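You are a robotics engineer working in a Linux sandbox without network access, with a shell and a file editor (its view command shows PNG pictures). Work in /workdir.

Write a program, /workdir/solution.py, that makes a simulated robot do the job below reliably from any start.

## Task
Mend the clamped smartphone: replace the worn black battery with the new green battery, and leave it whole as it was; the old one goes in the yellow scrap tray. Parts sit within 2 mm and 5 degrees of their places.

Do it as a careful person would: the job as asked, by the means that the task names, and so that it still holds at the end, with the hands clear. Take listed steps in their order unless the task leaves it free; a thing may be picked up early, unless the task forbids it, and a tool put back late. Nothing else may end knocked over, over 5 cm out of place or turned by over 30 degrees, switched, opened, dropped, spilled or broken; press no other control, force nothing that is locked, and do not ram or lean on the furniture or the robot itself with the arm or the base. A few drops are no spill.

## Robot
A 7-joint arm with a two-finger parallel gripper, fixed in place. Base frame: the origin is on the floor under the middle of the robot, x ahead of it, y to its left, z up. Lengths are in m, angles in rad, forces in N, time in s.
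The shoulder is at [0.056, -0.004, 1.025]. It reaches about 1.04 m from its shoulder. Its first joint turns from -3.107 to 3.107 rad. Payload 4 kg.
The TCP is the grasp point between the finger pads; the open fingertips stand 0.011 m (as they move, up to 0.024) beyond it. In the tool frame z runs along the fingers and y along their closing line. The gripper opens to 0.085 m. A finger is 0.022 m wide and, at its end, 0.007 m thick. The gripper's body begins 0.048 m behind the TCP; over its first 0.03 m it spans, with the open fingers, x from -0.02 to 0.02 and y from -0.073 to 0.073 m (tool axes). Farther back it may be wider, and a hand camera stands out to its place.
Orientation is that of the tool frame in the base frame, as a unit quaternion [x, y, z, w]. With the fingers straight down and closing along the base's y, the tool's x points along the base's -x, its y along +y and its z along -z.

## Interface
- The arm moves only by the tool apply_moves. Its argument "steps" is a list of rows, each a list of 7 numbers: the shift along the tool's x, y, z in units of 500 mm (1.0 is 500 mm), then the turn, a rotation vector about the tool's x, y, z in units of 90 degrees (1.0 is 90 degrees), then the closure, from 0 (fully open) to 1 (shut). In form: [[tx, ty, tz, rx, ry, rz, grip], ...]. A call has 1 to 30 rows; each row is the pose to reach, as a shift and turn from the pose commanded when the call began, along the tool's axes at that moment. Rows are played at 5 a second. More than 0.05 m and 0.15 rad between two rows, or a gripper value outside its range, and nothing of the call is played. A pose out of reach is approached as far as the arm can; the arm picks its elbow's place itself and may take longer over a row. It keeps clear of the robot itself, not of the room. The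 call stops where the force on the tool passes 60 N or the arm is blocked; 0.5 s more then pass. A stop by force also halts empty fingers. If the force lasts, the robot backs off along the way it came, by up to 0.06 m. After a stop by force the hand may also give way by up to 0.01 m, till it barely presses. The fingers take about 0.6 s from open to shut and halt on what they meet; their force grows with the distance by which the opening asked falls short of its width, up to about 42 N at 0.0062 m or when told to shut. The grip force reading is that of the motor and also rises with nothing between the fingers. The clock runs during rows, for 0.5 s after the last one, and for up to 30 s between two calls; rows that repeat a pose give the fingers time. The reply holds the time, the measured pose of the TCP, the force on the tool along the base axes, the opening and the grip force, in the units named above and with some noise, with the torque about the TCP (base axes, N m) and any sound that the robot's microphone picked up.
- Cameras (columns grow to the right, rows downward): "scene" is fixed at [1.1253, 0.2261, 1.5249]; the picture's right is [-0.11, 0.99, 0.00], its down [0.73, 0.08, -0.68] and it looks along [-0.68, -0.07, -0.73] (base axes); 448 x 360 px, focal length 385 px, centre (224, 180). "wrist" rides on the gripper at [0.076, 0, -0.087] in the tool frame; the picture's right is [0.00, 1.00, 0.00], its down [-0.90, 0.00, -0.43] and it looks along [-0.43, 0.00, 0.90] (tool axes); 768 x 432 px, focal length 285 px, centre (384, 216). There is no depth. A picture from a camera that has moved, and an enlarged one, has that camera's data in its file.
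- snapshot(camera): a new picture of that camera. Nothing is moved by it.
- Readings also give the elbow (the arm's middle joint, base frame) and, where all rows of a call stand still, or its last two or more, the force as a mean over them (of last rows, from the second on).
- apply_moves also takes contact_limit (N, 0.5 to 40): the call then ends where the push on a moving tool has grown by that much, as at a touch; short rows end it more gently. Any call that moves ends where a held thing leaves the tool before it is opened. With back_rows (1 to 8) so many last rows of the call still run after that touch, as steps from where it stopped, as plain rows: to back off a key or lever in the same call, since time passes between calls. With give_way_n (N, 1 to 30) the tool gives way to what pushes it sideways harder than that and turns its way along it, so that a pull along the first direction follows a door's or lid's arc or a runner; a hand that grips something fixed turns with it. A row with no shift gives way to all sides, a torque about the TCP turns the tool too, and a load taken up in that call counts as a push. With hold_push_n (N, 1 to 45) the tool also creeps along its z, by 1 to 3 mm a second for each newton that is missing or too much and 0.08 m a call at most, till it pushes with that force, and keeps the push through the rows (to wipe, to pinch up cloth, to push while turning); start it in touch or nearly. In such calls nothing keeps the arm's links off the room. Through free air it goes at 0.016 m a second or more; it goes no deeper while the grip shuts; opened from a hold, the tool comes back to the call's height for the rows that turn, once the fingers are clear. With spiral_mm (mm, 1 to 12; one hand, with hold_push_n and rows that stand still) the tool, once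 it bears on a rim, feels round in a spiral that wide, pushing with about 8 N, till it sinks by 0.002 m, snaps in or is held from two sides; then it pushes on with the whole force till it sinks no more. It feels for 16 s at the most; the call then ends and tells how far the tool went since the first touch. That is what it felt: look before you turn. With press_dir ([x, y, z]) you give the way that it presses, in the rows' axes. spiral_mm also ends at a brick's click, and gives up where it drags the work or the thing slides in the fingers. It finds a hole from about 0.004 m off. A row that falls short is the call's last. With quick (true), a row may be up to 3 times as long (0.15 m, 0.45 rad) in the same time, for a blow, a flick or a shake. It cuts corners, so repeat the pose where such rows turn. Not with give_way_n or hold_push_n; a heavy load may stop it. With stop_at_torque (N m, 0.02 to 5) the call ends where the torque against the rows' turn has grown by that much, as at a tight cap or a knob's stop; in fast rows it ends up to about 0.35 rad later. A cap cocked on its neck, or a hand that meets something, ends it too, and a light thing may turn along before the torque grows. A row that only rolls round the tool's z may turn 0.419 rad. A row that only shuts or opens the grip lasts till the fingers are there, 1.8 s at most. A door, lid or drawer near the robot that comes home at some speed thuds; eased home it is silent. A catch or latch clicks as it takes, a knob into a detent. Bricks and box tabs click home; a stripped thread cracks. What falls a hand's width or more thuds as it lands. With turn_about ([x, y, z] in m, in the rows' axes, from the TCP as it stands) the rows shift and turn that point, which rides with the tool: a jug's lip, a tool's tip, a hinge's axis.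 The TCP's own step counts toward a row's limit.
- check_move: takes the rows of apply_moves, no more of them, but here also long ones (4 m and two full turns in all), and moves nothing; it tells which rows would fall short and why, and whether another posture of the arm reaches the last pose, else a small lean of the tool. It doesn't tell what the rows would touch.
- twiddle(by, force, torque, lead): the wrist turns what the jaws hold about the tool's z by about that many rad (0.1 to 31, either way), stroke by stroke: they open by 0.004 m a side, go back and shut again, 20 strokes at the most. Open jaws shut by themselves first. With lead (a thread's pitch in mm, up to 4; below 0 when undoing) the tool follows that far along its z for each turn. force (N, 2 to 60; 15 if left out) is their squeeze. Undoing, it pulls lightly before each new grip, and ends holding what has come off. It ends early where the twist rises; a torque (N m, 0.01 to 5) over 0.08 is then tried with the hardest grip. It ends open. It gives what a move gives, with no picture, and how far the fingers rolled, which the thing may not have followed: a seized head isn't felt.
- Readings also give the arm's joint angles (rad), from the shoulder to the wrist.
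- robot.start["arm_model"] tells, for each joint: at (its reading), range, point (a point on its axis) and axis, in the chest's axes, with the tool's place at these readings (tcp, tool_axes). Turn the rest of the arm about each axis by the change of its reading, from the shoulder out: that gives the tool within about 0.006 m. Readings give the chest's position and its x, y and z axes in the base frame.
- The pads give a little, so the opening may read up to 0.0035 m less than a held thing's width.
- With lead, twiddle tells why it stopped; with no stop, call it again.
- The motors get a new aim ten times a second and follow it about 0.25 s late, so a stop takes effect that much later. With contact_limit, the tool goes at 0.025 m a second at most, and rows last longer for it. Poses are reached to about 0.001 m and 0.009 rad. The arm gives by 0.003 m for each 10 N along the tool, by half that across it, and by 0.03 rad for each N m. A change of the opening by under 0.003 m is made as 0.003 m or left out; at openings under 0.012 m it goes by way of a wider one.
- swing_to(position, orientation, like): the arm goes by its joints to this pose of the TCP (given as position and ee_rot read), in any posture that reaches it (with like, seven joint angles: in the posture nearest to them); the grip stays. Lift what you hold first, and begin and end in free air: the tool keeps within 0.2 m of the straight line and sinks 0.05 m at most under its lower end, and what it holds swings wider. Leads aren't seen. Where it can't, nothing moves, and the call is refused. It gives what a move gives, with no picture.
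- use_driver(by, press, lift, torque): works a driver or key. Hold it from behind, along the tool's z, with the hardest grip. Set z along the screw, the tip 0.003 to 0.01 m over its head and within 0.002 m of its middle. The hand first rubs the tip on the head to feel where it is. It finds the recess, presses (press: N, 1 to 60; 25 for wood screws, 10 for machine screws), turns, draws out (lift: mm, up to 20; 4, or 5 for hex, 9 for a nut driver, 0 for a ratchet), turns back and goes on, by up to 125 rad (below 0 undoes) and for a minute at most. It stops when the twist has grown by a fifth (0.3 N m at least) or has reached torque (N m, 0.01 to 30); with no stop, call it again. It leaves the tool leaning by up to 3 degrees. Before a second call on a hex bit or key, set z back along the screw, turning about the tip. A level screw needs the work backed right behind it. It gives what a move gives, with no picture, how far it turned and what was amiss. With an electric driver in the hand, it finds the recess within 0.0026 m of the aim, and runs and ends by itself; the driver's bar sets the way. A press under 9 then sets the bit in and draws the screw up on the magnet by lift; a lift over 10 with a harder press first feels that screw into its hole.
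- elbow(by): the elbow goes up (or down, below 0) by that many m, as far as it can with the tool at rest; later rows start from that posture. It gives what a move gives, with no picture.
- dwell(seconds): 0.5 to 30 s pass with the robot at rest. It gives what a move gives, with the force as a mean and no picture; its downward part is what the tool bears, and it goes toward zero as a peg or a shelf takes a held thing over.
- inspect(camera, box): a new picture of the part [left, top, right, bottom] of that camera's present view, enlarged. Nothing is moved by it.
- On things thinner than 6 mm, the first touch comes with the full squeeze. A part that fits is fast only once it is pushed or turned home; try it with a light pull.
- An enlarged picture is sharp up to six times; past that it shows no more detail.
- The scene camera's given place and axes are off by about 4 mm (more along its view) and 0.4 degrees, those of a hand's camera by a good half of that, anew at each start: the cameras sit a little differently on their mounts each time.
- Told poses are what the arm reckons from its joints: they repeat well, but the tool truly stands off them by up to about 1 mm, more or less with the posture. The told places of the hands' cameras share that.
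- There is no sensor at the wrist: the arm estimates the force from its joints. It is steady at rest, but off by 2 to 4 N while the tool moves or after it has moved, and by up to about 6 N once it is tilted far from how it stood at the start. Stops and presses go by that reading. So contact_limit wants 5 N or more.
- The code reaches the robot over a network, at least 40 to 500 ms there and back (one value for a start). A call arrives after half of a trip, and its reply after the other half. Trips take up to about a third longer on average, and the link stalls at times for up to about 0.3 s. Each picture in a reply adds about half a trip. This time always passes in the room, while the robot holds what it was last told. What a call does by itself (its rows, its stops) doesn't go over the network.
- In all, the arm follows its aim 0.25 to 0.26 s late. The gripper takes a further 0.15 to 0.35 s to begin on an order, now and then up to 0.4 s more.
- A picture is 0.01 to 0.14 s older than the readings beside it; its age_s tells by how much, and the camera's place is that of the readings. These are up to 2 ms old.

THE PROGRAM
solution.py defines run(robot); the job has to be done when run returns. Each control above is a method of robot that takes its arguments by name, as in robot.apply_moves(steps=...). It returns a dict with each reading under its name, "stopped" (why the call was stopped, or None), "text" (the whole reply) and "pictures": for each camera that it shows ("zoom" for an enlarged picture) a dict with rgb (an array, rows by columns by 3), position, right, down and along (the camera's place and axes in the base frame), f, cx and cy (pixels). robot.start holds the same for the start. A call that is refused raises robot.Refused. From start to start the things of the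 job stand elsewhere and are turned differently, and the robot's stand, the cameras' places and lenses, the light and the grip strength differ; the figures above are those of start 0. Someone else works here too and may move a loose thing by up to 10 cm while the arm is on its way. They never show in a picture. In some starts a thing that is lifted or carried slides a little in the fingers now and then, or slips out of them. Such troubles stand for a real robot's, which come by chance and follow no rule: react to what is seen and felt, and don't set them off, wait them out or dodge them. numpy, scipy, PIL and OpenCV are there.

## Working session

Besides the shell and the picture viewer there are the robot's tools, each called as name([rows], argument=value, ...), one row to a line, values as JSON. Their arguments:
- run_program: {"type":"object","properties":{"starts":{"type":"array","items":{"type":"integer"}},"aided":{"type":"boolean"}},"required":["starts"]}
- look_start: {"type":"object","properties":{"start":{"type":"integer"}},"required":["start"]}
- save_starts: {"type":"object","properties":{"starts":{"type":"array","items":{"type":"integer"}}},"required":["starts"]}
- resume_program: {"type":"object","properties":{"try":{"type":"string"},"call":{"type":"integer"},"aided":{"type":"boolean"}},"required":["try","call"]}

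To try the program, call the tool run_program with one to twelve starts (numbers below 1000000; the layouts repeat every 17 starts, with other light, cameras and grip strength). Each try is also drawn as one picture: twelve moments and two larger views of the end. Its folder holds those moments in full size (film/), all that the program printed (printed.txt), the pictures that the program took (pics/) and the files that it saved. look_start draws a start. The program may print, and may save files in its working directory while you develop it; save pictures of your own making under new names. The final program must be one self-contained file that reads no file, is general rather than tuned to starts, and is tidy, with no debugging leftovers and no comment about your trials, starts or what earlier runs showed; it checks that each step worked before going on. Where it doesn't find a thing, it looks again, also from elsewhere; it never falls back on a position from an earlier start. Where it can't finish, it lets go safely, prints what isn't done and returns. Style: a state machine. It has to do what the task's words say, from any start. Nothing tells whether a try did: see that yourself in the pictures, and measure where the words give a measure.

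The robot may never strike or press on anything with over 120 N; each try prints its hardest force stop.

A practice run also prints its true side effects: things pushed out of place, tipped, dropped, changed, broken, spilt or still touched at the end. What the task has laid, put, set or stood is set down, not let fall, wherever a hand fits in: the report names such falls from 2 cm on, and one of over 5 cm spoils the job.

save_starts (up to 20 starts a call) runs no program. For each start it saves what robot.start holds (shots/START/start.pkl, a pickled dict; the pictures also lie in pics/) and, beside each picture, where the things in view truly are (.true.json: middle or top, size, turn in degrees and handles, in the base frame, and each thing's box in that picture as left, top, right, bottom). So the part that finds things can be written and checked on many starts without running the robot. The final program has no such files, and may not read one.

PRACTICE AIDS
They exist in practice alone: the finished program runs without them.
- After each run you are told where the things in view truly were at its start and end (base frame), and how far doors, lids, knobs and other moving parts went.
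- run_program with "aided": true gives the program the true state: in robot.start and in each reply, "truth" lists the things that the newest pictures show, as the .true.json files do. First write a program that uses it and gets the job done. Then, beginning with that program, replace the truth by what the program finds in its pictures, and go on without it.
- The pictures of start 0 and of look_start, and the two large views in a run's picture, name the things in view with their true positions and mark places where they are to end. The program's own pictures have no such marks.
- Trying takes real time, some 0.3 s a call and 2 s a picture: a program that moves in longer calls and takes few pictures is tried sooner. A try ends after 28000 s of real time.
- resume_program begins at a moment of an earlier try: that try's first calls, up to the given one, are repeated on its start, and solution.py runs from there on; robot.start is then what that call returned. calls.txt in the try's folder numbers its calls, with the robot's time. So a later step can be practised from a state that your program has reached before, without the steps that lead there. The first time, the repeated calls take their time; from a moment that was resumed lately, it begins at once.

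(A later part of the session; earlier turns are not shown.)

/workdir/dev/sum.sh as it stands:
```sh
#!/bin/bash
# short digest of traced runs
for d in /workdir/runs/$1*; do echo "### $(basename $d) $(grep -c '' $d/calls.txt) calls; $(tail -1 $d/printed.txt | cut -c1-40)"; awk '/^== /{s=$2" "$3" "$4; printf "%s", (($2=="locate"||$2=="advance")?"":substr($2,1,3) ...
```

run_program(starts=[3,4,9,11,12,13], aided=true)

```text
start 3: the program ran to its end; ended at 468 s after 402 calls; force stops 0; side effects: none; picture: runs/023_start3/film.png
truly, at the start (base frame, m): new green battery middle [0.451, 0.349, 0.768], turned -64.0 degrees; phone back cover middle [0.35, 0.477, 0.797], turned -45.0 degrees; yellow scrap tray top [0.545, 0.285, 0.766], turned -47.0 degrees; scrap tray middle [0.545, 0.285, 0.772], turned -47.0 degrees; phone leaflet middle [0.696, 0.134, 0.829], turned -45.0 degrees; screen cloth middle [0.814, 0.316, 0.761], its own corners [[0.706, 0.314, 0.761], [0.813, 0.212, 0.761], [0.917, 0.316, 0.761], [0.81, 0.418, 0.761]], 100% lying open
truly, at the end (base frame, m): phone back cover middle [0.35, 0.477, 0.797], turned -45.0 degrees; worn black battery middle [0.545, 0.286, 0.768], turned -47.0 degrees; yellow scrap tray top [0.545, 0.285, 0.766], turned -47.0 degrees; scrap tray middle [0.545, 0.285, 0.772], turned -47.0 degrees; phone leaflet middle [0.696, 0.134, 0.829], turned -45.0 degrees; screen cloth middle [0.814, 0.316, 0.761], its own corners [[0.706, 0.314, 0.761], [0.813, 0.212, 0.761], [0.917, 0.316, 0.761], [0.81, 0.418, 0.761]], 100% lying open; water bottle middle [0.901, 0.202, 0.846], turned -45.0 degrees; UV lamp drawer middle [0.803, 0.57, 0.78], slid to 0.0 (shut 0.0, open 0.165); UV curing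 lamp middle [0.827, 0.594, 0.812], turned -45.0 degrees
truly, parts that move: tester charge key slides from 0 (shut) to 1 (open) mm: -0 at the start, -0 to -0 on the way, -0 at the end; battery tester switch turns from -14 (shut) to 14 (open) degrees: -14 at the start, -14 to -14 on the way, -14 at the end; tester contact lid turns from 0 (shut) to 105 (open) degrees: -0 at the start, -0 to -0 on the way, -0 at the end; warming plate switch turns from -14 (shut) to 14 (open) degrees: -14 at the start, -14 to -14 on the way, -14 at the end; warming plate dial turns from 0 (shut) to 180 (open) degrees: 0 at the start, 0 to 0 on the way, 0 at the end; UV lamp drawer slides from 0 (shut) to 165 (open) mm: 0 at the start, 0 to 0 on the way, 0 at the end; UV lamp start key slides from 0 (shut) to 1 (open) mm: -0 at the start, -0 to -0 on the way, -0 at the end
worn battery: it slipped out of the fingers
Done: the new battery is in, the phone is whole, the worn battery is in the scrap tray.

start 4: the program ran to its end; ended at 466 s after 375 calls; force stops 0; side effects: none; picture: runs/023_start4/film.png
truly, at the start (base frame, m): new green battery middle [0.491, 0.295, 0.769], turned -45.0 degrees; phone back cover middle [0.385, 0.442, 0.797], turned -45.0 degrees; yellow scrap tray top [0.566, 0.235, 0.766], turned -46.0 degrees; white phone middle [0.385, 0.683, 0.764], turned 45.0 degrees; scrap tray middle [0.566, 0.235, 0.772], turned -46.0 degrees
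truly, at the end (base frame, m): phone back cover middle [0.385, 0.442, 0.797], turned -45.0 degrees; worn black battery middle [0.565, 0.236, 0.768], turned -46.0 degrees; yellow scrap tray top [0.566, 0.235, 0.766], turned -46.0 degrees; scrap tray middle [0.566, 0.235, 0.772], turned -46.0 degrees; phone leaflet middle [0.723, 0.088, 0.829], turned -46.0 degrees; screen cloth middle [0.849, 0.28, 0.761], its own corners [[0.741, 0.278, 0.761], [0.848, 0.177, 0.761], [0.952, 0.281, 0.761], [0.845, 0.383, 0.761]], 100% lying open; UV lamp start key middle [0.838, 0.432, 0.842], slid to -0.0 (shut 0.0, open 0.001); water bottle cap middle [0.937, 0.167, 0.927], turned -45.0 degrees; battery tester switch middle [0.648, 0.578, 0.786], turned to -14.0 degrees (shut -14.0, open 14.0); water bottle middle [0.937, 0.167, 0.846], turned -45.0 degrees; UV lamp drawer middle [0.838, 0.535, 0.78], slid to 0.0 (shut 0.0, open 0.165)
truly, parts that move: battery tester switch turns from -14 (shut) to 14 (open) degrees: -14 at the start, -14 to -14 on the way, -14 at the end; warming plate switch turns from -14 (shut) to 14 (open) degrees: -14 at the start, -14 to -14 on the way, -14 at the end; warming plate dial turns from 0 (shut) to 180 (open) degrees: 0 at the start, 0 to 0 on the way, 0 at the end; tester contact lid turns from 0 (shut) to 105 (open) degrees: -0 at the start, -0 to -0 on the way, -0 at the end; tester charge key slides from 0 (shut) to 1 (open) mm: -0 at the start, -0 to -0 on the way, -0 at the end; UV lamp start key slides from 0 (shut) to 1 (open) mm: -0 at the start, -0 to -0 on the way, -0 at the end; UV lamp drawer slides from 0 (shut) to 165 (open) mm: 0 at the start, 0 to 0 on the way, 0 at the end; bit case lid turns from 0 (shut) to 120 (open) degrees: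 -0 at the start, -0 to -0 on the way, -0 at the end
Done: the new battery is in, the phone is whole, the worn battery is in the scrap tray.

start 9: the program ran to its end; ended at 643 s after 452 calls; force stops 0; side effects: none; picture: runs/023_start9/film.png
truly, at the start (base frame, m): new green battery middle [0.55, 0.254, 0.764], turned -31.0 degrees; phone back cover middle [0.456, 0.371, 0.797], turned -45.0 degrees; yellow scrap tray top [0.632, 0.178, 0.766], turned -48.0 degrees; scrap tray middle [0.632, 0.178, 0.772], turned -48.0 degrees; white phone middle [0.456, 0.612, 0.764], turned 45.0 degrees; tester charge key middle [0.692, 0.536, 0.786], slid to -0.0 (shut 0.0, open 0.001); battery tester switch middle [0.719, 0.507, 0.786], turned to -14.0 degrees (shut -14.0, open 14.0)
truly, at the end (base frame, m): phone back cover middle [0.456, 0.371, 0.797], turned -45.0 degrees; worn black battery middle [0.643, 0.185, 0.768], turned -51.0 degrees; yellow scrap tray top [0.632, 0.178, 0.766], turned -48.0 degrees; scrap tray middle [0.632, 0.178, 0.772], turned -48.0 degrees; phone leaflet middle [0.798, 0.018, 0.829], turned -46.0 degrees; screen cloth middle [0.92, 0.21, 0.761], its own corners [[0.812, 0.208, 0.761], [0.919, 0.106, 0.761], [1.023, 0.21, 0.761], [0.916, 0.312, 0.761]], 100% lying open; battery tester switch middle [0.719, 0.507, 0.786], turned to -14.0 degrees (shut -14.0, open 14.0); tester charge key middle [0.692, 0.536, 0.786], slid to -0.0 (shut 0.0, open 0.001); water bottle middle [1.008, 0.096, 0.846], turned -45.0 degrees; UV lamp drawer middle [0.909, 0.464, 0.78], slid to 0.0 (shut 0.0, open 0.165); UV curing lamp middle [0.933, 0.488, 0.812], turned -45.0 degrees
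truly, parts that move: tester charge key slides from 0 (shut) to 1 (open) mm: -0 at the start, -0 to -0 on the way, -0 at the end; battery tester switch turns from -14 (shut) to 14 (open) degrees: -14 at the start, -14 to -14 on the way, -14 at the end; warming plate switch turns from -14 (shut) to 14 (open) degrees: -14 at the start, -14 to -14 on the way, -14 at the end; warming plate dial turns from 0 (shut) to 180 (open) degrees: 0 at the start, 0 to 0 on the way, 0 at the end; tester contact lid turns from 0 (shut) to 105 (open) degrees: -0 at the start, -0 to -0 on the way, -0 at the end; UV lamp drawer slides from 0 (shut) to 165 (open) mm: 0 at the start, 0 to 0 on the way, 0 at the end; UV lamp start key slides from 0 (shut) to 1 (open) mm: -0 at the start, -0 to -0 on the way, -0 at the end
worn battery: it slipped out of the fingers
new battery: it does not come loose
new battery: it slipped out of the fingers
Done: the new battery is in, the phone is whole, the worn battery is in the scrap tray.

start 11: the program ran to its end; ended at 721 s after 452 calls; force stops 0; side effects: none; picture: runs/023_start11/film.png
truly, at the start (base frame, m): new green battery middle [0.51, 0.291, 0.764], turned -49.0 degrees; phone back cover middle [0.421, 0.407, 0.797], turned -45.0 degrees; yellow scrap tray top [0.588, 0.202, 0.766], turned -45.0 degrees
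truly, at the end (base frame, m): phone back cover middle [0.421, 0.407, 0.797], turned -45.0 degrees; worn black battery middle [0.587, 0.203, 0.768], turned -46.0 degrees; yellow scrap tray top [0.588, 0.202, 0.766], turned -45.0 degrees; scrap tray middle [0.588, 0.202, 0.772], turned -45.0 degrees; phone leaflet middle [0.767, 0.059, 0.829], turned -47.0 degrees; screen cloth middle [0.884, 0.245, 0.761], its own corners [[0.777, 0.243, 0.761], [0.884, 0.141, 0.761], [0.988, 0.246, 0.761], [0.881, 0.347, 0.761]], 100% lying open; battery tester switch middle [0.684, 0.543, 0.786], turned to -14.0 degrees (shut -14.0, open 14.0); water bottle middle [0.972, 0.131, 0.846], turned -45.0 degrees; UV lamp drawer middle [0.873, 0.499, 0.78], slid to 0.0 (shut 0.0, open 0.165)
truly, parts that move: battery tester switch turns from -14 (shut) to 14 (open) degrees: -14 at the start, -14 to -14 on the way, -14 at the end; warming plate switch turns from -14 (shut) to 14 (open) degrees: -14 at the start, -14 to -14 on the way, -14 at the end; warming plate dial turns from 0 (shut) to 180 (open) degrees: 0 at the start, 0 to 0 on the way, 0 at the end; tester charge key slides from 0 (shut) to 1 (open) mm: -0 at the start, -0 to -0 on the way, -0 at the end; tester contact lid turns from 0 (shut) to 105 (open) degrees: -0 at the start, -0 to -0 on the way, -0 at the end; UV lamp drawer slides from 0 (shut) to 165 (open) mm: 0 at the start, 0 to 0 on the way, 0 at the end; UV lamp start key slides from 0 (shut) to 1 (open) mm: -0 at the start, -0 to -0 on the way, -0 at the end
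worn battery: it slipped out of the fingers
Done: the new battery is in, the phone is whole, the worn battery is in the scrap tray.

start 12: the program ran to its end; ended at 510 s after 376 calls; force stops 0; side effects: none; picture: runs/023_start12/film.png
truly, at the start (base frame, m): new green battery middle [0.649, 0.259, 0.769], turned -63.0 degrees; phone back cover middle [0.527, 0.371, 0.797], turned -45.0 degrees; yellow scrap tray top [0.704, 0.162, 0.766], turned -44.0 degrees; scrap tray middle [0.704, 0.162, 0.772], turned -44.0 degrees
truly, at the end (base frame, m): phone back cover middle [0.527, 0.371, 0.797], turned -45.0 degrees; worn black battery middle [0.703, 0.163, 0.768], turned -44.0 degrees; yellow scrap tray top [0.704, 0.162, 0.766], turned -44.0 degrees; scrap tray middle [0.704, 0.162, 0.772], turned -44.0 degrees; phone leaflet middle [0.873, 0.028, 0.829], turned -45.0 degrees; screen cloth middle [0.99, 0.21, 0.761], its own corners [[0.883, 0.208, 0.761], [0.99, 0.106, 0.761], [1.094, 0.21, 0.761], [0.987, 0.312, 0.761]], 100% lying open; water bottle cap middle [1.078, 0.096, 0.927], turned -45.0 degrees; water bottle middle [1.078, 0.096, 0.846], turned -45.0 degrees; UV lamp drawer middle [0.98, 0.464, 0.78], slid to 0.0 (shut 0.0, open 0.165)
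truly, parts that move: tester charge key slides from 0 (shut) to 1 (open) mm: -0 at the start, -0 to -0 on the way, -0 at the end; warming plate switch turns from -14 (shut) to 14 (open) degrees: -14 at the start, -14 to -14 on the way, -14 at the end; warming plate dial turns from 0 (shut) to 180 (open) degrees: 0 at the start, 0 to 0 on the way, 0 at the end; battery tester switch turns from -14 (shut) to 14 (open) degrees: -14 at the start, -14 to -14 on the way, -14 at the end; UV lamp drawer slides from 0 (shut) to 165 (open) mm: 0 at the start, 0 to 0 on the way, 0 at the end; UV lamp start key slides from 0 (shut) to 1 (open) mm: -0 at the start, -0 to -0 on the way, -0 at the end
Done: the new battery is in, the phone is whole, the worn battery is in the scrap tray.

start 13: the program ran to its end; ended at 486 s after 374 calls; force stops 0; side effects: none; picture: runs/023_start13/film.png
truly, at the start (base frame, m): new green battery middle [0.53, 0.283, 0.771], turned -45.0 degrees; phone back cover middle [0.456, 0.442, 0.797], turned -45.0 degrees; yellow scrap tray top [0.642, 0.252, 0.766], turned -43.0 degrees
truly, at the end (base frame, m): phone back cover middle [0.456, 0.442, 0.797], turned -45.0 degrees; worn black battery middle [0.642, 0.252, 0.768], turned -43.0 degrees; yellow scrap tray top [0.642, 0.252, 0.766], turned -43.0 degrees; scrap tray middle [0.642, 0.252, 0.772], turned -43.0 degrees; phone leaflet middle [0.803, 0.099, 0.829], turned -45.0 degrees; screen cloth middle [0.92, 0.28, 0.761], its own corners [[0.812, 0.278, 0.761], [0.919, 0.177, 0.761], [1.023, 0.281, 0.761], [0.916, 0.383, 0.761]], 100% lying open; water bottle cap middle [1.008, 0.167, 0.927], turned -45.0 degrees; water bottle middle [1.008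, 0.167, 0.846], turned -45.0 degrees; UV lamp drawer middle [0.909, 0.535, 0.78], slid to 0.0 (shut 0.0, open 0.165); UV curing lamp middle [0.933, 0.559, 0.812], turned -45.0 degrees
truly, parts that move: tester charge key slides from 0 (shut) to 1 (open) mm: -0 at the start, -0 to -0 on the way, -0 at the end; battery tester switch turns from -14 (shut) to 14 (open) degrees: -14 at the start, -14 to -14 on the way, -14 at the end; warming plate switch turns from -14 (shut) to 14 (open) degrees: -14 at the start, -14 to -14 on the way, -14 at the end; warming plate dial turns from 0 (shut) to 180 (open) degrees: 0 at the start, 0 to 0 on the way, 0 at the end; tester contact lid turns from 0 (shut) to 105 (open) degrees: -0 at the start, -0 to -0 on the way, -0 at the end; UV lamp drawer slides from 0 (shut) to 165 (open) mm: 0 at the start, 0 to 0 on the way, 0 at the end; UV lamp start key slides from 0 (shut) to 1 (open) mm: -0 at the start, -0 to -0 on the way, -0 at the end
Done: the new battery is in, the phone is whole, the worn battery is in the scrap tray.
```

```bash
cd /workdir && cat /tmp/pl.out; dev/sum.sh 023; for r in 023_start3 023_start9 023_start11 022_start10; do echo "#### $r"; grep -v "     fit" runs/$r/trace.txt | awk '/== grasp worn/{f=1} f{print; n++} /measured worn/{if(f) exit}' | grep -v "w 5[12].* gf 0\|w 85" | cut -c1-150; done
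```

```text
s0 off [-0.    1.88 21.25] roll -5.7 yaw 0 open 51.75 score 3.60 0.7s
s1 off [18.33  0.   22.91] roll 0.0 yaw 0 open 51.75 score 3.85 0.5s
s4 off [ 0.   -0.97 21.94] roll 2.9 yaw -0 open 51.75 score 4.23 0.6s
s5 off [ 0.   -1.85 20.96] roll 5.7 yaw -0 open 51.75 score 3.89 0.7s
s6 off [-22.26   0.    21.86] roll 0.0 yaw 7 open 54.719646551486626 score 3.37 0.7s
s8 off [-22.26   0.    22.34] roll -0.0 yaw -0 open 51.75 score 3.73 0.1s
s9 off [-24.65   0.    21.2 ] roll -0.0 yaw -14 open 58.424732739248995 score 2.94 0.8s
s10 off [ 0.   -0.96 21.73] roll 2.9 yaw -0 open 51.75 score 4.25 0.6s
s11 off [-22.26  -0.    22.44] roll 0.0 yaw 0 open 51.75 score 3.73 0.2s
s12 off [-0.  -0.  22.4] roll 0.0 yaw 0 open 51.75 score 4.40 0.6s
s15 off [ 0.   -0.   22.89] roll 0.0 yaw 0 open 51.75 score 4.40 0.6s
s14 off [ 0.    0.   22.34] roll 0.0 yaw 0 open 51.75 score 4.40 0.2s
k1 PUSH None 1.0s
k2 PUSH (array([115.42, -24.6 ,  25.59]), array([25.42, -2.05, -0.  ])) 5.3s
k3 PUSH (array([120.5 , -30.  ,  24.59]), array([25.5,  0. ,  0. ])) 5.3s
k4 off [ 0.    0.   23.84] roll 0.0 yaw 0 open 47.25 score 3.15 0.1s
k5 PUSH (array([133.5 , -21.  ,  24.59]), array([19.5,  0. ,  0. ])) 5.4s
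k6 off [-19.88   0.    21.2 ] roll -0.0 yaw -14 open 58.424732739248995 score 3.08 0.7s
[164.69  -6.41   0.     0.     0.    -3.14]
{'g': 38, 't': 19, 'p': 42, 'x': 1}
### 023_start11 452 calls; Done: the new battery is in, the phone i
surbc ASIDE grawb lifwb laywb [it slipped out of the fingers] recwb {miss worn} grawb lifwb laywb granb lifnb laynb granb lifnb insnb prenb gract nudct CLOSE 
### 023_start12 376 calls; Done: the new battery is in, the phone i
surbc ASIDE grawb lifwb laywb granb lifnb insnb prenb CLOSE 
### 023_start13 374 calls; Done: the new battery is in, the phone i
surbc ASIDE grawb lifwb laywb granb lifnb insnb prenb CLOSE 
### 023_start3 402 calls; Done: the new battery is in, the phone i
surbc ASIDE grawb lifwb laywb [it slipped out of the fingers] recwb {miss worn} grawb lifwb laywb granb lifnb insnb prenb CLOSE 
### 023_start4 375 calls; Done: the new battery is in, the phone i
surbc ASIDE grawb lifwb laywb granb lifnb insnb prenb CLOSE 
### 023_start9 452 calls; Done: the new battery is in, the phone i
surbc ASIDE grawb lifwb laywb [it slipped out of the fingers] recwb granb nudnb granb lifnb [it does not come loose] recnb laynb [it slipped out of the fingers] recnb {miss new} granb lifnb laynb granb lifnb insnb prenb CLOSE 
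#### 023_start3
== grasp worn battery t=181.5 call=152
  lowered gap -0.39
    mv (17.3 0.3 46.8 | 0.1 -0.1 0.0) e [-0.6  0.7  0.5] F [ 1 -1 -2] w 44.1 gf 18
    mv (17.3 0.3 46.9 | 0.1 -0.1 0.0) e [-0.6  0.7  0.6] F [ 1 -1  0] w 44.1 gf 31
      TRUE worn black battery (17.5 -0.1 23.7 | 0.0 0.0 -0.0) tilt 0
  held True part (18.3 -0.3 23.5 | -0.1 0.1 0.0) offset [-1.11  0.59  1.09] [-0.2 -0.2  0. ]
== lift worn battery t=194.8 call=165
    mv (17.2 -0.1 52.5 | 0.1 0.0 0.0) e [-0.5  0.3  0.2] F [ 2 -2 -3] w 44.1 gf 31
      TRUE worn black battery (17.5 -0.1 28.7 | 0.0 0.0 -0.0) tilt 0
  held True part (17.6 -0.8 28.4 | 0.2 -0.1 0.1) offset [-0.26  0.64  1.21] [0.1 0.  0.1]
== lay worn battery t=197.7 call=168
    mv (17.3 -0.7 64.7 | 0.1 0.0 0.0) e [-0.4 -0.4  0.1] F [ 2 -1 -4] w 44.1 gf 30
    mv (198.4 1.3 63.8 | 0.1 0.0 -1.5) e [0. 0. 0.] F [ 0 -3 -1] w 35.3 gf 0 stopped in row 8: the held thing left the tool; the commanded pose is 
!! MISHAP it slipped out of the fingers
== recover worn battery t=201.0 call=170
    mv (198.4 1.6 63.9 | 0.1 0.0 -1.5) e [0.  0.3 0.1] F [ 0 -3 -1] w 42.0 gf 0
    mv (198.5 1.3 94.3 | 0.1 0.0 -1.5) e [0.  0.  0.4] F [-1 -1 -2] w 42.0 gf 0
== locate worn battery t=203.5 call=172
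      TRUE new green battery (162.4 -19.3 -0.3 | 0.0 0.0 -19.0) tilt 8
  measured scrap tray (273.8 1.2 -0.1 | -0.0 0.0 -1.8)
      TRUE worn black battery (169.5 17.5 6.7 | 0.0 0.0 -4.0) tilt 0
  measured worn battery None
#### 023_start9
== grasp worn battery t=227.8 call=162
  lowered gap 0.51
    mv (17.5 -0.1 46.6 | 0.1 -0.1 -0.1) e [ 0.2 -0.3  0.2] F [-1  0  1] w 44.0 gf 17
    mv (17.5 -0.2 46.7 | 0.1 -0.1 -0.1) e [ 0.3 -0.4  0.3] F [-1  0  0] w 44.0 gf 36
      TRUE worn black battery (17.2 0.2 23.2 | 0.0 -0.0 0.1) tilt 0
  held True part (17.9 -0.2 23.6 | 0.1 0.2 0.0) offset [-0.48  0.04  0.77] [-0.1 -0.3  0.1]
== lift worn battery t=242.3 call=173
    mv (17.5 0.4 52.4 | 0.1 -0.1 -0.1) e [ 0.2  0.1 -0. ] F [1 1 0] w 44.0 gf 36
      TRUE worn black battery (16.5 0.9 28.2 | 0.0 -0.0 0.1) tilt 0
  held True part (17.4 0.2 28.9 | -0.1 -0.2 0.0) offset [0.12 0.06 0.74] [-0.2  0.1  0.1]
== lay worn battery t=245.9 call=176
    mv (17.0 0.2 64.3 | 0.0 -0.1 -0.1) e [-0.4  0.   0.1] F [-2  0 -1] w 44.0 gf 36
    mv (260.8 -11.7 63.8 | 0.2 0.3 -2.8) e [-0.4  0.4 -0.3] F [0 0 0] w 44.0 gf 35
    mv (261.9 -11.7 49.6 | 0.3 0.1 -3.0) e [0. 0. 0.] F [0 0 1] w 36.5 gf 0 stopped in row 1: the held thing left the tool; the commanded pose is 
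!! MISHAP it slipped out of the fingers
== recover worn battery t=252.0 call=179
    mv (261.9 -11.9 49.7 | 0.3 0.1 -3.0) e [ 0.  -0.1  0.1] F [0 0 2] w 43.2 gf 0
    mv (262.0 -11.9 79.9 | 0.3 0.1 -3.0) e [ 0.1 -0.1  0.2] F [ 0  0 -1] w 43.2 gf 0
== locate worn battery t=254.9 call=181
    mv (261.6 -11.8 94.7 | 0.3 0.1 -3.0) e [-0.3 -0.  -0.3] F [ 0 -1 -1] w 43.2 gf 0
      TRUE worn black battery (264.0 1.1 3.2 | 0.0 -0.0 -5.9) tilt 0
  measured scrap tray (261.5 -12.3 -0.1 | -0.0 0.0 -3.1)
  measured worn battery (264.1 -0.2 3.9 | -0.1 0.3 -5.9)
#### 023_start11
== grasp worn battery t=242.6 call=158
  lowered gap 0.21
    mv (17.1 -0.1 46.5 | 0.0 -0.0 0.1) e [-0.3  0.   0.3] F [0 0 1] w 44.0 gf 17
    mv (17.1 -0.1 46.5 | 0.0 -0.0 0.1) e [-0.3  0.   0.3] F [0 0 1] w 44.0 gf 28
      TRUE worn black battery (17.1 0.2 24.0 | 0.0 -0.0 0.0) tilt 0
  held True part (18.0 -0.3 23.8 | -0.0 0.4 0.0) offset [-1.07  0.16  0.34] [-0.  -0.4 -0.1]
== lift worn battery t=254.8 call=166
    mv (17.1 -0.0 52.3 | 0.1 0.0 0.0) e [-0.1  0.1  0.1] F [ 0  1 -1] w 44.0 gf 29
      TRUE worn black battery (17.1 0.2 29.0 | 0.0 -0.0 0.0) tilt 0
  held True part (17.2 -0.3 28.9 | -0.1 -0.1 0.2) offset [-0.1   0.21  0.68] [-0.1  0.1  0.1]
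== lay worn battery t=258.7 call=169
    mv (17.3 -0.7 64.0 | 0.0 -0.0 0.0) e [ 0.  -0.6 -0.1] F [ 0  2 -1] w 44.0 gf 29
    mv (261.2 -27.5 63.3 | 0.0 0.3 -0.4) e [0. 0. 0.] F [1 1 0] w 35.2 gf 0 stopped in row 10: the held thing left the tool; the commanded pose is
!! MISHAP it slipped out of the fingers
== recover worn battery t=263.4 call=171
    mv (261.7 -27.4 63.8 | 0.2 0.2 -0.3) e [0.5 0.1 0.5] F [1 1 0] w 42.0 gf 0
    mv (261.3 -27.3 93.4 | 0.2 0.2 -0.3) e [0.  0.1 0.1] F [ 0  1 -1] w 42.0 gf 0
== locate worn battery t=266.8 call=173
      TRUE worn black battery (248.4 -21.5 4.0 | 0.0 -0.0 0.0) tilt 15
      TRUE worn black battery (250.5 -20.8 4.0 | 0.0 -0.0 0.0) tilt 15
  measured scrap tray (262.2 -26.5 -0.0 | -0.0 0.0 -0.4)
  measured worn battery None
#### 022_start10
== grasp worn battery t=181.4 call=157
    mv (16.8 -0.4 46.5 | 0.0 -0.0 0.0) e [-0.5 -0.1 -0.1] F [-1  1 -2] w 44.1 gf 20
    mv (16.8 -0.4 46.5 | 0.0 -0.0 0.0) e [-0.5 -0.1 -0.1] F [-1  1 -2] w 44.1 gf 40
      TRUE worn black battery (17.4 -0.5 24.0 | 0.0 -0.0 0.0) tilt 0
  held True part (18.1 0.0 23.7 | -0.1 0.5 0.1) offset [-1.47 -0.45  0.47] [-0.1 -0.5  0. ]
== lift worn battery t=191.8 call=166
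    mv (17.3 0.2 53.0 | 0.1 0.0 0.0) e [-0.   0.4  0.3] F [-3  1 -1] w 44.1 gf 40
      TRUE worn black battery (17.4 -0.5 30.0 | 0.0 -0.0 0.0) tilt 0
  held True part (17.1 0.2 28.9 | -0.1 -0.2 0.1) offset [-0.02 -0.14  0.88] [-0.1  0.2  0.1]
== lay worn battery t=194.6 call=169
    mv (17.1 -0.2 64.7 | 0.1 0.0 0.0) e [-0.2 -0.1  0.4] F [-2 -1 -1] w 44.1 gf 40
    mv (271.0 -3.1 64.5 | 0.2 0.2 2.2) e [0. 0. 0.] F [-3  0 -1] w 33.1 gf 0 stopped in row 11: the held thing left the tool; the commanded pose is
!! MISHAP it slipped out of the fingers
== recover worn battery t=198.8 call=171
    mv (270.9 -3.2 64.1 | 0.1 0.1 2.2) e [-0.1 -0.1 -0.4] F [-2  0 -1] w 40.6 gf 0
    mv (271.3 -2.7 95.0 | 0.2 0.2 2.2) e [0.2 0.3 0.4] F [-3 -1 -2] w 40.6 gf 0
== locate worn battery t=201.1 call=173
      TRUE worn black battery (271.3 7.5 4.0 | 0.0 -0.0 -7.0) tilt 0
  measured scrap tray (271.0 -2.7 -0.1 | -0.0 0.0 2.1)
  measured worn battery None
```

```bash
cd /workdir && grep -v "     fit" runs/023_start9/trace.txt | awk '/== grasp new/{f=1} /== insert new/{exit} f' | grep -v "w 85" | cut -c1-150 | head -90
```

```text
== grasp new battery t=282.9 call=206
  plan None 1.3s
== nudge new battery t=282.9 call=206
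  plan ('(125.5 -22.9 21.1 | 0.0 -0.0 0.1)', 43.75, np.float64(58.424732739248995), np.float64(3.15)) 1.2s
  push ('(193.4 -6.1 24.6 | -0.0 -0.0 -76.1)', array([-9.2, -2.3,  0. ]))
    mv (193.1 -6.3 79.5 | 0.1 0.0 -76.1) e [-0.2 -0.1 -0.4] F [-1 -1  1] w 0.0 gf 30
    mv (194.3 -6.0 55.0 | 0.1 0.0 -76.1) e [0.8 0.1 0.4] F [-1  1  1] w 0.0 gf 30
    mv (194.0 -6.4 54.9 | 0.1 0.0 -76.1) e [ 0.6 -0.2  0.3] F [0 1 1] w 0.0 gf 31
    mv (193.9 -6.2 24.5 | 0.1 0.0 -76.1) e [ 0.5 -0.1 -0.1] F [-1  0  2] w 0.0 gf 30
  lowered gap -0.10
    mv (184.7 -8.4 24.9 | 0.1 0.0 -76.1) e [0.5 0.1 0.3] F [ 0 -1  1] w 0.0 gf 30
    mv (185.2 -8.1 54.4 | 0.1 0.0 -76.1) e [ 0.1  0.  -0.1] F [-1  0 -1] w 0.0 gf 29
== locate new battery t=299.0 call=212
    mv (185.0 -8.6 95.8 | 0.1 0.0 -76.1) e [-0.1 -0.3  0.5] F [-1  0 -1] w 0.0 gf 30
      TRUE new green battery (143.1 -18.1 -0.8 | 0.0 -0.0 14.1) tilt 0
  measured new battery (143.7 -18.7 -0.4 | 0.1 -0.0 13.9)
== grasp new battery t=307.8 call=219
  plan ('(126.7 -22.9 21.1 | 0.0 -0.0 0.1)', 43.75, np.float64(58.424732739248995), np.float64(3.15)) 1.0s
    mv (127.2 -22.8 80.5 | 0.0 -0.1 0.3) e [0.6 0.1 0.5] F [-1  1  2] w 58.5 gf 0
    mv (126.8 -23.2 35.2 | 0.0 -0.1 0.3) e [ 0.1 -0.2  0.1] F [-1  0  2] w 58.5 gf 0
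    mv (126.8 -23.2 35.3 | 0.0 -0.1 0.3) e [ 0.1 -0.2  0.2] F [-1  1  2] w 58.5 gf 0
    mv (126.6 -22.8 21.1 | 0.0 -0.1 0.3) e [-0.  -0.1  0.1] F [0 0 2] w 58.5 gf 0
  lowered gap 0.07
    mv (126.7 -24.3 22.0 | -0.2 -0.1 0.3) e [ 0.1 -1.5  1. ] F [-2 -1  3] w 49.5 gf 5
    mv (126.8 -24.5 22.1 | -0.3 -0.1 0.0) e [ 0.2 -1.7  1.1] F [-3 -3  5] w 48.8 gf 34
== lift new battery t=319.2 call=225
    mv (127.0 -24.6 22.3 | -0.1 0.3 0.0) e [ 0.3 -1.8 -4.7] F [-2 -2 -6] w 48.8 gf 33
    mv (127.1 -24.6 22.5 | 0.2 0.4 0.0) e [  0.5  -1.8 -10.5] F [ -2  -2 -18] w 48.8 gf 33
    mv (127.2 -24.8 22.9 | 0.2 0.6 -0.1) e [0. 0. 0.] F [-3 -2 -3] w 48.5 gf 31 stopped in row 4: the held thing left the tool; the commanded pose is 
    mv (126.7 -25.3 23.1 | 0.6 0.4 0.3) e [  0.   -2.5 -15.9] F [  3  -2 -29] w 47.5 gf 38
    mv (126.6 -25.4 23.1 | 0.3 0.4 0.4) e [ -0.   -2.6 -21.9] F [  5   0 -31] w 47.5 gf 38
    mv (126.7 -25.5 23.1 | 0.2 0.6 0.5) e [  0.   -2.7 -27.9] F [  9   2 -33] w 47.3 gf 37
    mv (126.5 -25.6 24.1 | 0.0 0.9 0.5) e [ -0.1  -2.8 -32.9] F [ 12   3 -34] w 47.3 gf 37
!! MISHAP it does not come loose
== recover new battery t=332.6 call=232
== lay new battery t=332.6 call=232
    mv (147.1 -57.7 59.9 | 0.2 -0.2 -13.8) e [-0.5  1.1  2.6] F [ 0 -1  0] w 35.5 gf 0
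!! MISHAP it slipped out of the fingers
== recover new battery t=333.9 call=233
    mv (147.3 -59.2 57.2 | -0.3 -0.1 -13.8) e [-0.4 -0.3 -0.1] F [-1  0  1] w 42.5 gf 0
    mv (147.1 -59.4 87.6 | -0.3 -0.1 -13.8) e [-0.4 -0.4  0.2] F [0 0 1] w 42.5 gf 0
== locate new battery t=337.0 call=235
    mv (147.0 -59.4 95.5 | -0.3 -0.1 -13.8) e [-0.5 -0.4  0.5] F [ 0  1 -1] w 42.5 gf 0
      TRUE new green battery (140.9 -17.4 -0.8 | 0.0 -0.0 0.1) tilt 0
  measured new battery None
    mv (164.7 -58.0 150.3 | -0.1 -0.0 0.1) e [ 0.2 -0.4  0.3] F [-1  0 -1] w 84.8 gf 0
  measured new battery (141.5 -18.5 -0.4 | -0.1 0.2 0.1)
== grasp new battery t=353.1 call=250
  plan ('(121.6 -18.5 22.2 | 0.0 -0.0 0.1)', 43.75, np.float64(51.75), np.float64(3.8)) 0.2s
    mv (122.1 -18.7 80.5 | 0.0 -0.1 0.0) e [ 0.5 -0.2  0.5] F [-1  0  0] w 52.0 gf 0
    mv (121.7 -18.4 36.1 | -0.1 -0.0 0.0) e [ 0.1  0.1 -0.1] F [-1 -1  3] w 52.0 gf 0
    mv (121.9 -18.3 36.7 | 0.0 -0.1 0.0) e [0.3 0.2 0.5] F [-1 -1  2] w 52.0 gf 0
    mv (121.7 -18.7 22.0 | 0.0 -0.1 0.0) e [ 0.2 -0.1 -0. ] F [-1  0  2] w 52.0 gf 0
  lowered gap -0.02
    mv (121.8 -18.6 22.4 | 0.0 -0.1 0.0) e [ 0.3 -0.   0.4] F [-1  0  2] w 44.0 gf 17
    mv (121.7 -18.5 22.5 | 0.0 -0.1 0.0) e [0.2 0.1 0.5] F [-1  0  2] w 44.0 gf 37
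== lift new battery t=363.5 call=256
    mv (121.8 -18.6 28.0 | 0.0 -0.1 0.0) e [ 0.2 -0.  -0. ] F [-1  0 -2] w 44.0 gf 35
      TRUE new green battery (141.0 -18.8 4.2 | 0.0 -0.0 0.1) tilt 0
  held True part (142.0 -18.7 5.5 | 0.0 0.6 -0.1) offset [-20.44  -0.05  -0.29] [-0.  -0.7 -0.1]
== lay new battery t=366.5 call=259
    mv (121.9 -19.1 57.9 | 0.0 -0.1 0.0) e [ 0.2 -0.4  0.7] F [ 0 -1 -2] w 44.0 gf 36
    mv (143.5 -59.2 56.5 | 0.1 -0.6 0.3) e [-0.7 -0.1 -0.3] F [0 0 0] w 44.0 gf 36
    mv (145.2 -59.2 48.7 | 0.1 -0.7 0.1) e [ 0.6 -0.1 -0.4] F [0 1 2] w 44.0 gf 36
      TRUE new green battery (163.6 -58.4 25.2 | 0.0 -0.0 0.1) tilt 1
  held True part (164.0 -59.0 26.2 | -0.1 -1.2 0.2) offset [-18.98  -0.05   0.67] [-0.1  0.4  0. ]
    mv (146.4 -58.8 48.6 | 0.2 0.4 -0.3) e [ 0.4  0.2 -0.5] F [-2  0  0] w 44.0 gf 36
    mv (146.0 -58.6 29.5 | 0.1 0.0 -0.5) e [-0.   0.4  0. ] F [-1  1  2] w 44.0 gf 36 stopped in row 13: the force on the tool changed by as much as w
  lowered gap -0.53
    mv (146.1 -58.7 29.7 | 0.3 0.2 -0.1) e [0.1 0.4 0.2] F [-1  1  2] w 50.8 gf 0
    mv (146.2 -59.0 49.2 | 0.3 0.2 -0.1) e [ 0.1  0.  -0.2] F [-1  0  0] w 50.8 gf 0
== locate new battery t=381.4 call=268
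    mv (146.0 -58.9 94.8 | 0.3 0.4 -0.1) e [-0.   0.1 -0.2] F [-1  0 -1] w 50.8 gf 0
    mv (165.7 -108.5 97.2 | 0.1 -0.1 -0.1) e [0.4 0.1 0.4] F [0 2 1] w 84.8 gf 0
      TRUE new green battery (165.0 -58.4 6.2 | 0.0 -0.0 0.1) tilt 0
    mv (165.7 -58.6 96.3 | -0.1 -0.1 -0.2) e [ 0.4  0.  -0.2] F [-1 -1  1] w 84.8 gf 0
  measured new battery (165.8 -58.8 6.7 | -0.1 -0.2 -0.1)
== grasp new battery t=388.4 call=275
  plan ('(165.8 -58.8 29.0 | -0.0 -0.0 -0.1)', 43.75, np.float64(51.75), np.float64(4.39)) 0.2s
    mv (166.0 -59.1 80.1 | -0.0 -0.3 -0.1) e [ 0.2 -0.3  0.1] F [-1  0  2] w 52.0 gf 0
    mv (166.0 -58.9 43.2 | -0.1 -0.0 -0.1) e [ 0.1 -0.   0.2] F [0 0 2] w 52.0 gf 0
    mv (165.8 -59.1 43.1 | -0.1 -0.0 -0.1) e [ 0.  -0.3  0.1] F [0 0 1] w 52.0 gf 0
    mv (165.2 -58.4 28.8 | -0.3 0.0 -0.1) e [-0.6  0.3 -0.1] F [-1  0  2] w 52.0 gf 0
  lowered gap -0.10
    mv (165.2 -58.3 29.3 | -0.1 -0.0 -0.1) e [-0.6  0.4  0.4] F [0 0 2] w 44.0 gf 17
    mv (165.3 -58.2 29.3 | -0.1 -0.1 -0.1) e [-0.5  0.4  0.4] F [-1  0  2] w 44.0 gf 36
== lift new battery t=398.4 call=281
    mv (165.8 -57.9 34.9 | -0.1 -0.0 -0.1) e [ 0.   0.5 -0. ] F [-1  0 -1] w 44.0 gf 36
      TRUE new green battery (165.7 -57.7 11.2 | 0.0 -0.0 0.1) tilt 0
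  held True part (166.5 -58.1 11.9 | 0.3 0.1 -0.0) offset [-0.69  0.18  0.23] [ 0.4 -0.2  0.1]
```

```bash
cd /workdir && grep -v "     fit" runs/023_start11/trace.txt | grep -E "measured (conn|back|worn|new)|plan|push|TRUE (battery c|phone)" | cut -c1-150 | head -50
```

```text
      TRUE phone back cover (421.0 407.0 786.0 | 0.0 0.0 -45.0) tilt 0
  measured new battery (145.5 -18.5 -0.3 | -0.4 0.2 -3.6)
  measured back cover (-0.1 -0.3 24.2 | 0.0 -0.3 -0.1)
      TRUE phone back cover (0.2 0.2 35.0 | 0.0 -0.0 0.0) tilt 0
      TRUE phone back cover (-180.1 -10.5 27.0 | 0.0 -0.0 -90.0) tilt 0
      TRUE phone back cover (-180.1 -10.5 -0.0 | 0.0 -0.0 -90.0) tilt 0
  measured back cover (-180.5 -11.0 -0.5 | 0.1 -0.0 -89.9)
      TRUE battery connector (-21.1 0.2 27.0 | 0.0 -0.0 0.0) tilt 0
  measured connector (-21.1 -0.2 26.5 | -0.1 0.6 0.0)
      TRUE battery connector (-21.1 0.2 32.0 | 0.0 -0.0 0.0) tilt 0
      TRUE battery connector (-120.0 0.2 27.0 | 0.0 -0.0 0.0) tilt 0
      TRUE battery connector (-120.8 -0.5 -0.0 | 0.0 -0.0 0.0) tilt 0
  measured connector (-121.2 -0.5 0.1 | -0.5 1.2 -0.1)
  measured worn battery (17.2 -0.3 23.9 | -0.1 0.1 0.0)
  measured worn battery None
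  measured worn battery (250.2 -21.4 12.5 | -0.3 14.5 -0.4)
  plan ('(250.8 -21.4 34.5 | -0.0 -0.0 -0.5)', 43.75, np.float64(51.75), np.float64(4.38)) 0.2s
  measured worn battery (262.5 -26.4 3.8 | -0.2 0.5 -0.5)
  measured new battery (145.3 -18.7 -0.3 | -0.3 0.2 -3.6)
  plan ('(123.1 -17.3 22.4 | -0.0 -0.0 -3.6)', 43.75, np.float64(51.75), np.float64(3.72)) 0.2s
  measured new battery (164.5 -58.7 6.7 | -0.2 -0.1 0.1)
  plan ('(164.5 -58.7 29.0 | 0.0 -0.0 0.1)', 43.75, np.float64(51.75), np.float64(4.39)) 0.2s
  measured new battery (17.4 -0.0 24.1 | -0.1 0.1 0.0)
  measured connector (-120.5 -0.1 -1.5 | 0.0 0.1 0.1)
  plan None 2.6s
  plan None 2.7s
  plan None 2.8s
  plan None 2.6s
  plan None 2.6s
  plan None 2.6s
  plan None 2.5s
  plan None 2.5s
  plan None 2.5s
  plan None 2.6s
  plan None 2.5s
  plan None 2.5s
  plan None 2.5s
  push ('(-120.5 -20.6 24.6 | -0.0 -0.0 -179.9)', array([-0. ,  9.5,  0. ]))
      TRUE battery connector (-120.8 6.5 -0.0 | 0.0 -0.0 0.0) tilt 0
  measured connector (-121.4 6.6 -0.1 | -0.5 1.1 -0.2)
  plan ('(-124.4 6.6 24.5 | -0.0 -0.0 -0.2)', 24, np.float64(32.0), np.float64(4.27)) 0.4s
      TRUE battery connector (-120.8 6.5 6.0 | 0.0 -0.0 0.0) tilt 0
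      TRUE battery connector (-21.1 0.2 40.0 | 0.0 -0.0 0.0) tilt 0
      TRUE battery connector (-21.1 0.2 27.0 | 0.0 -0.0 0.0) tilt 0
  measured connector (-20.7 -0.2 26.1 | 0.1 -0.2 0.3)
  plan ('(-261.6 -35.1 23.7 | -0.0 -0.0 -90.0)', 55.8, np.float64(63.8), np.float64(4.39)) 0.3s
  measured back cover (-180.4 -10.8 -0.3 | 0.1 -0.0 -89.9)
  plan ('(-180.5 -14.9 33.9 | -0.0 -0.0 -89.9)', 35.6, np.float64(43.6), np.float64(4.4)) 0.0s
      TRUE phone back cover (-180.1 -10.5 6.0 | 0.0 -0.0 -90.0) tilt 0
      TRUE phone back cover (0.2 0.2 36.0 | 0.0 -0.0 0.0) tilt 1
```

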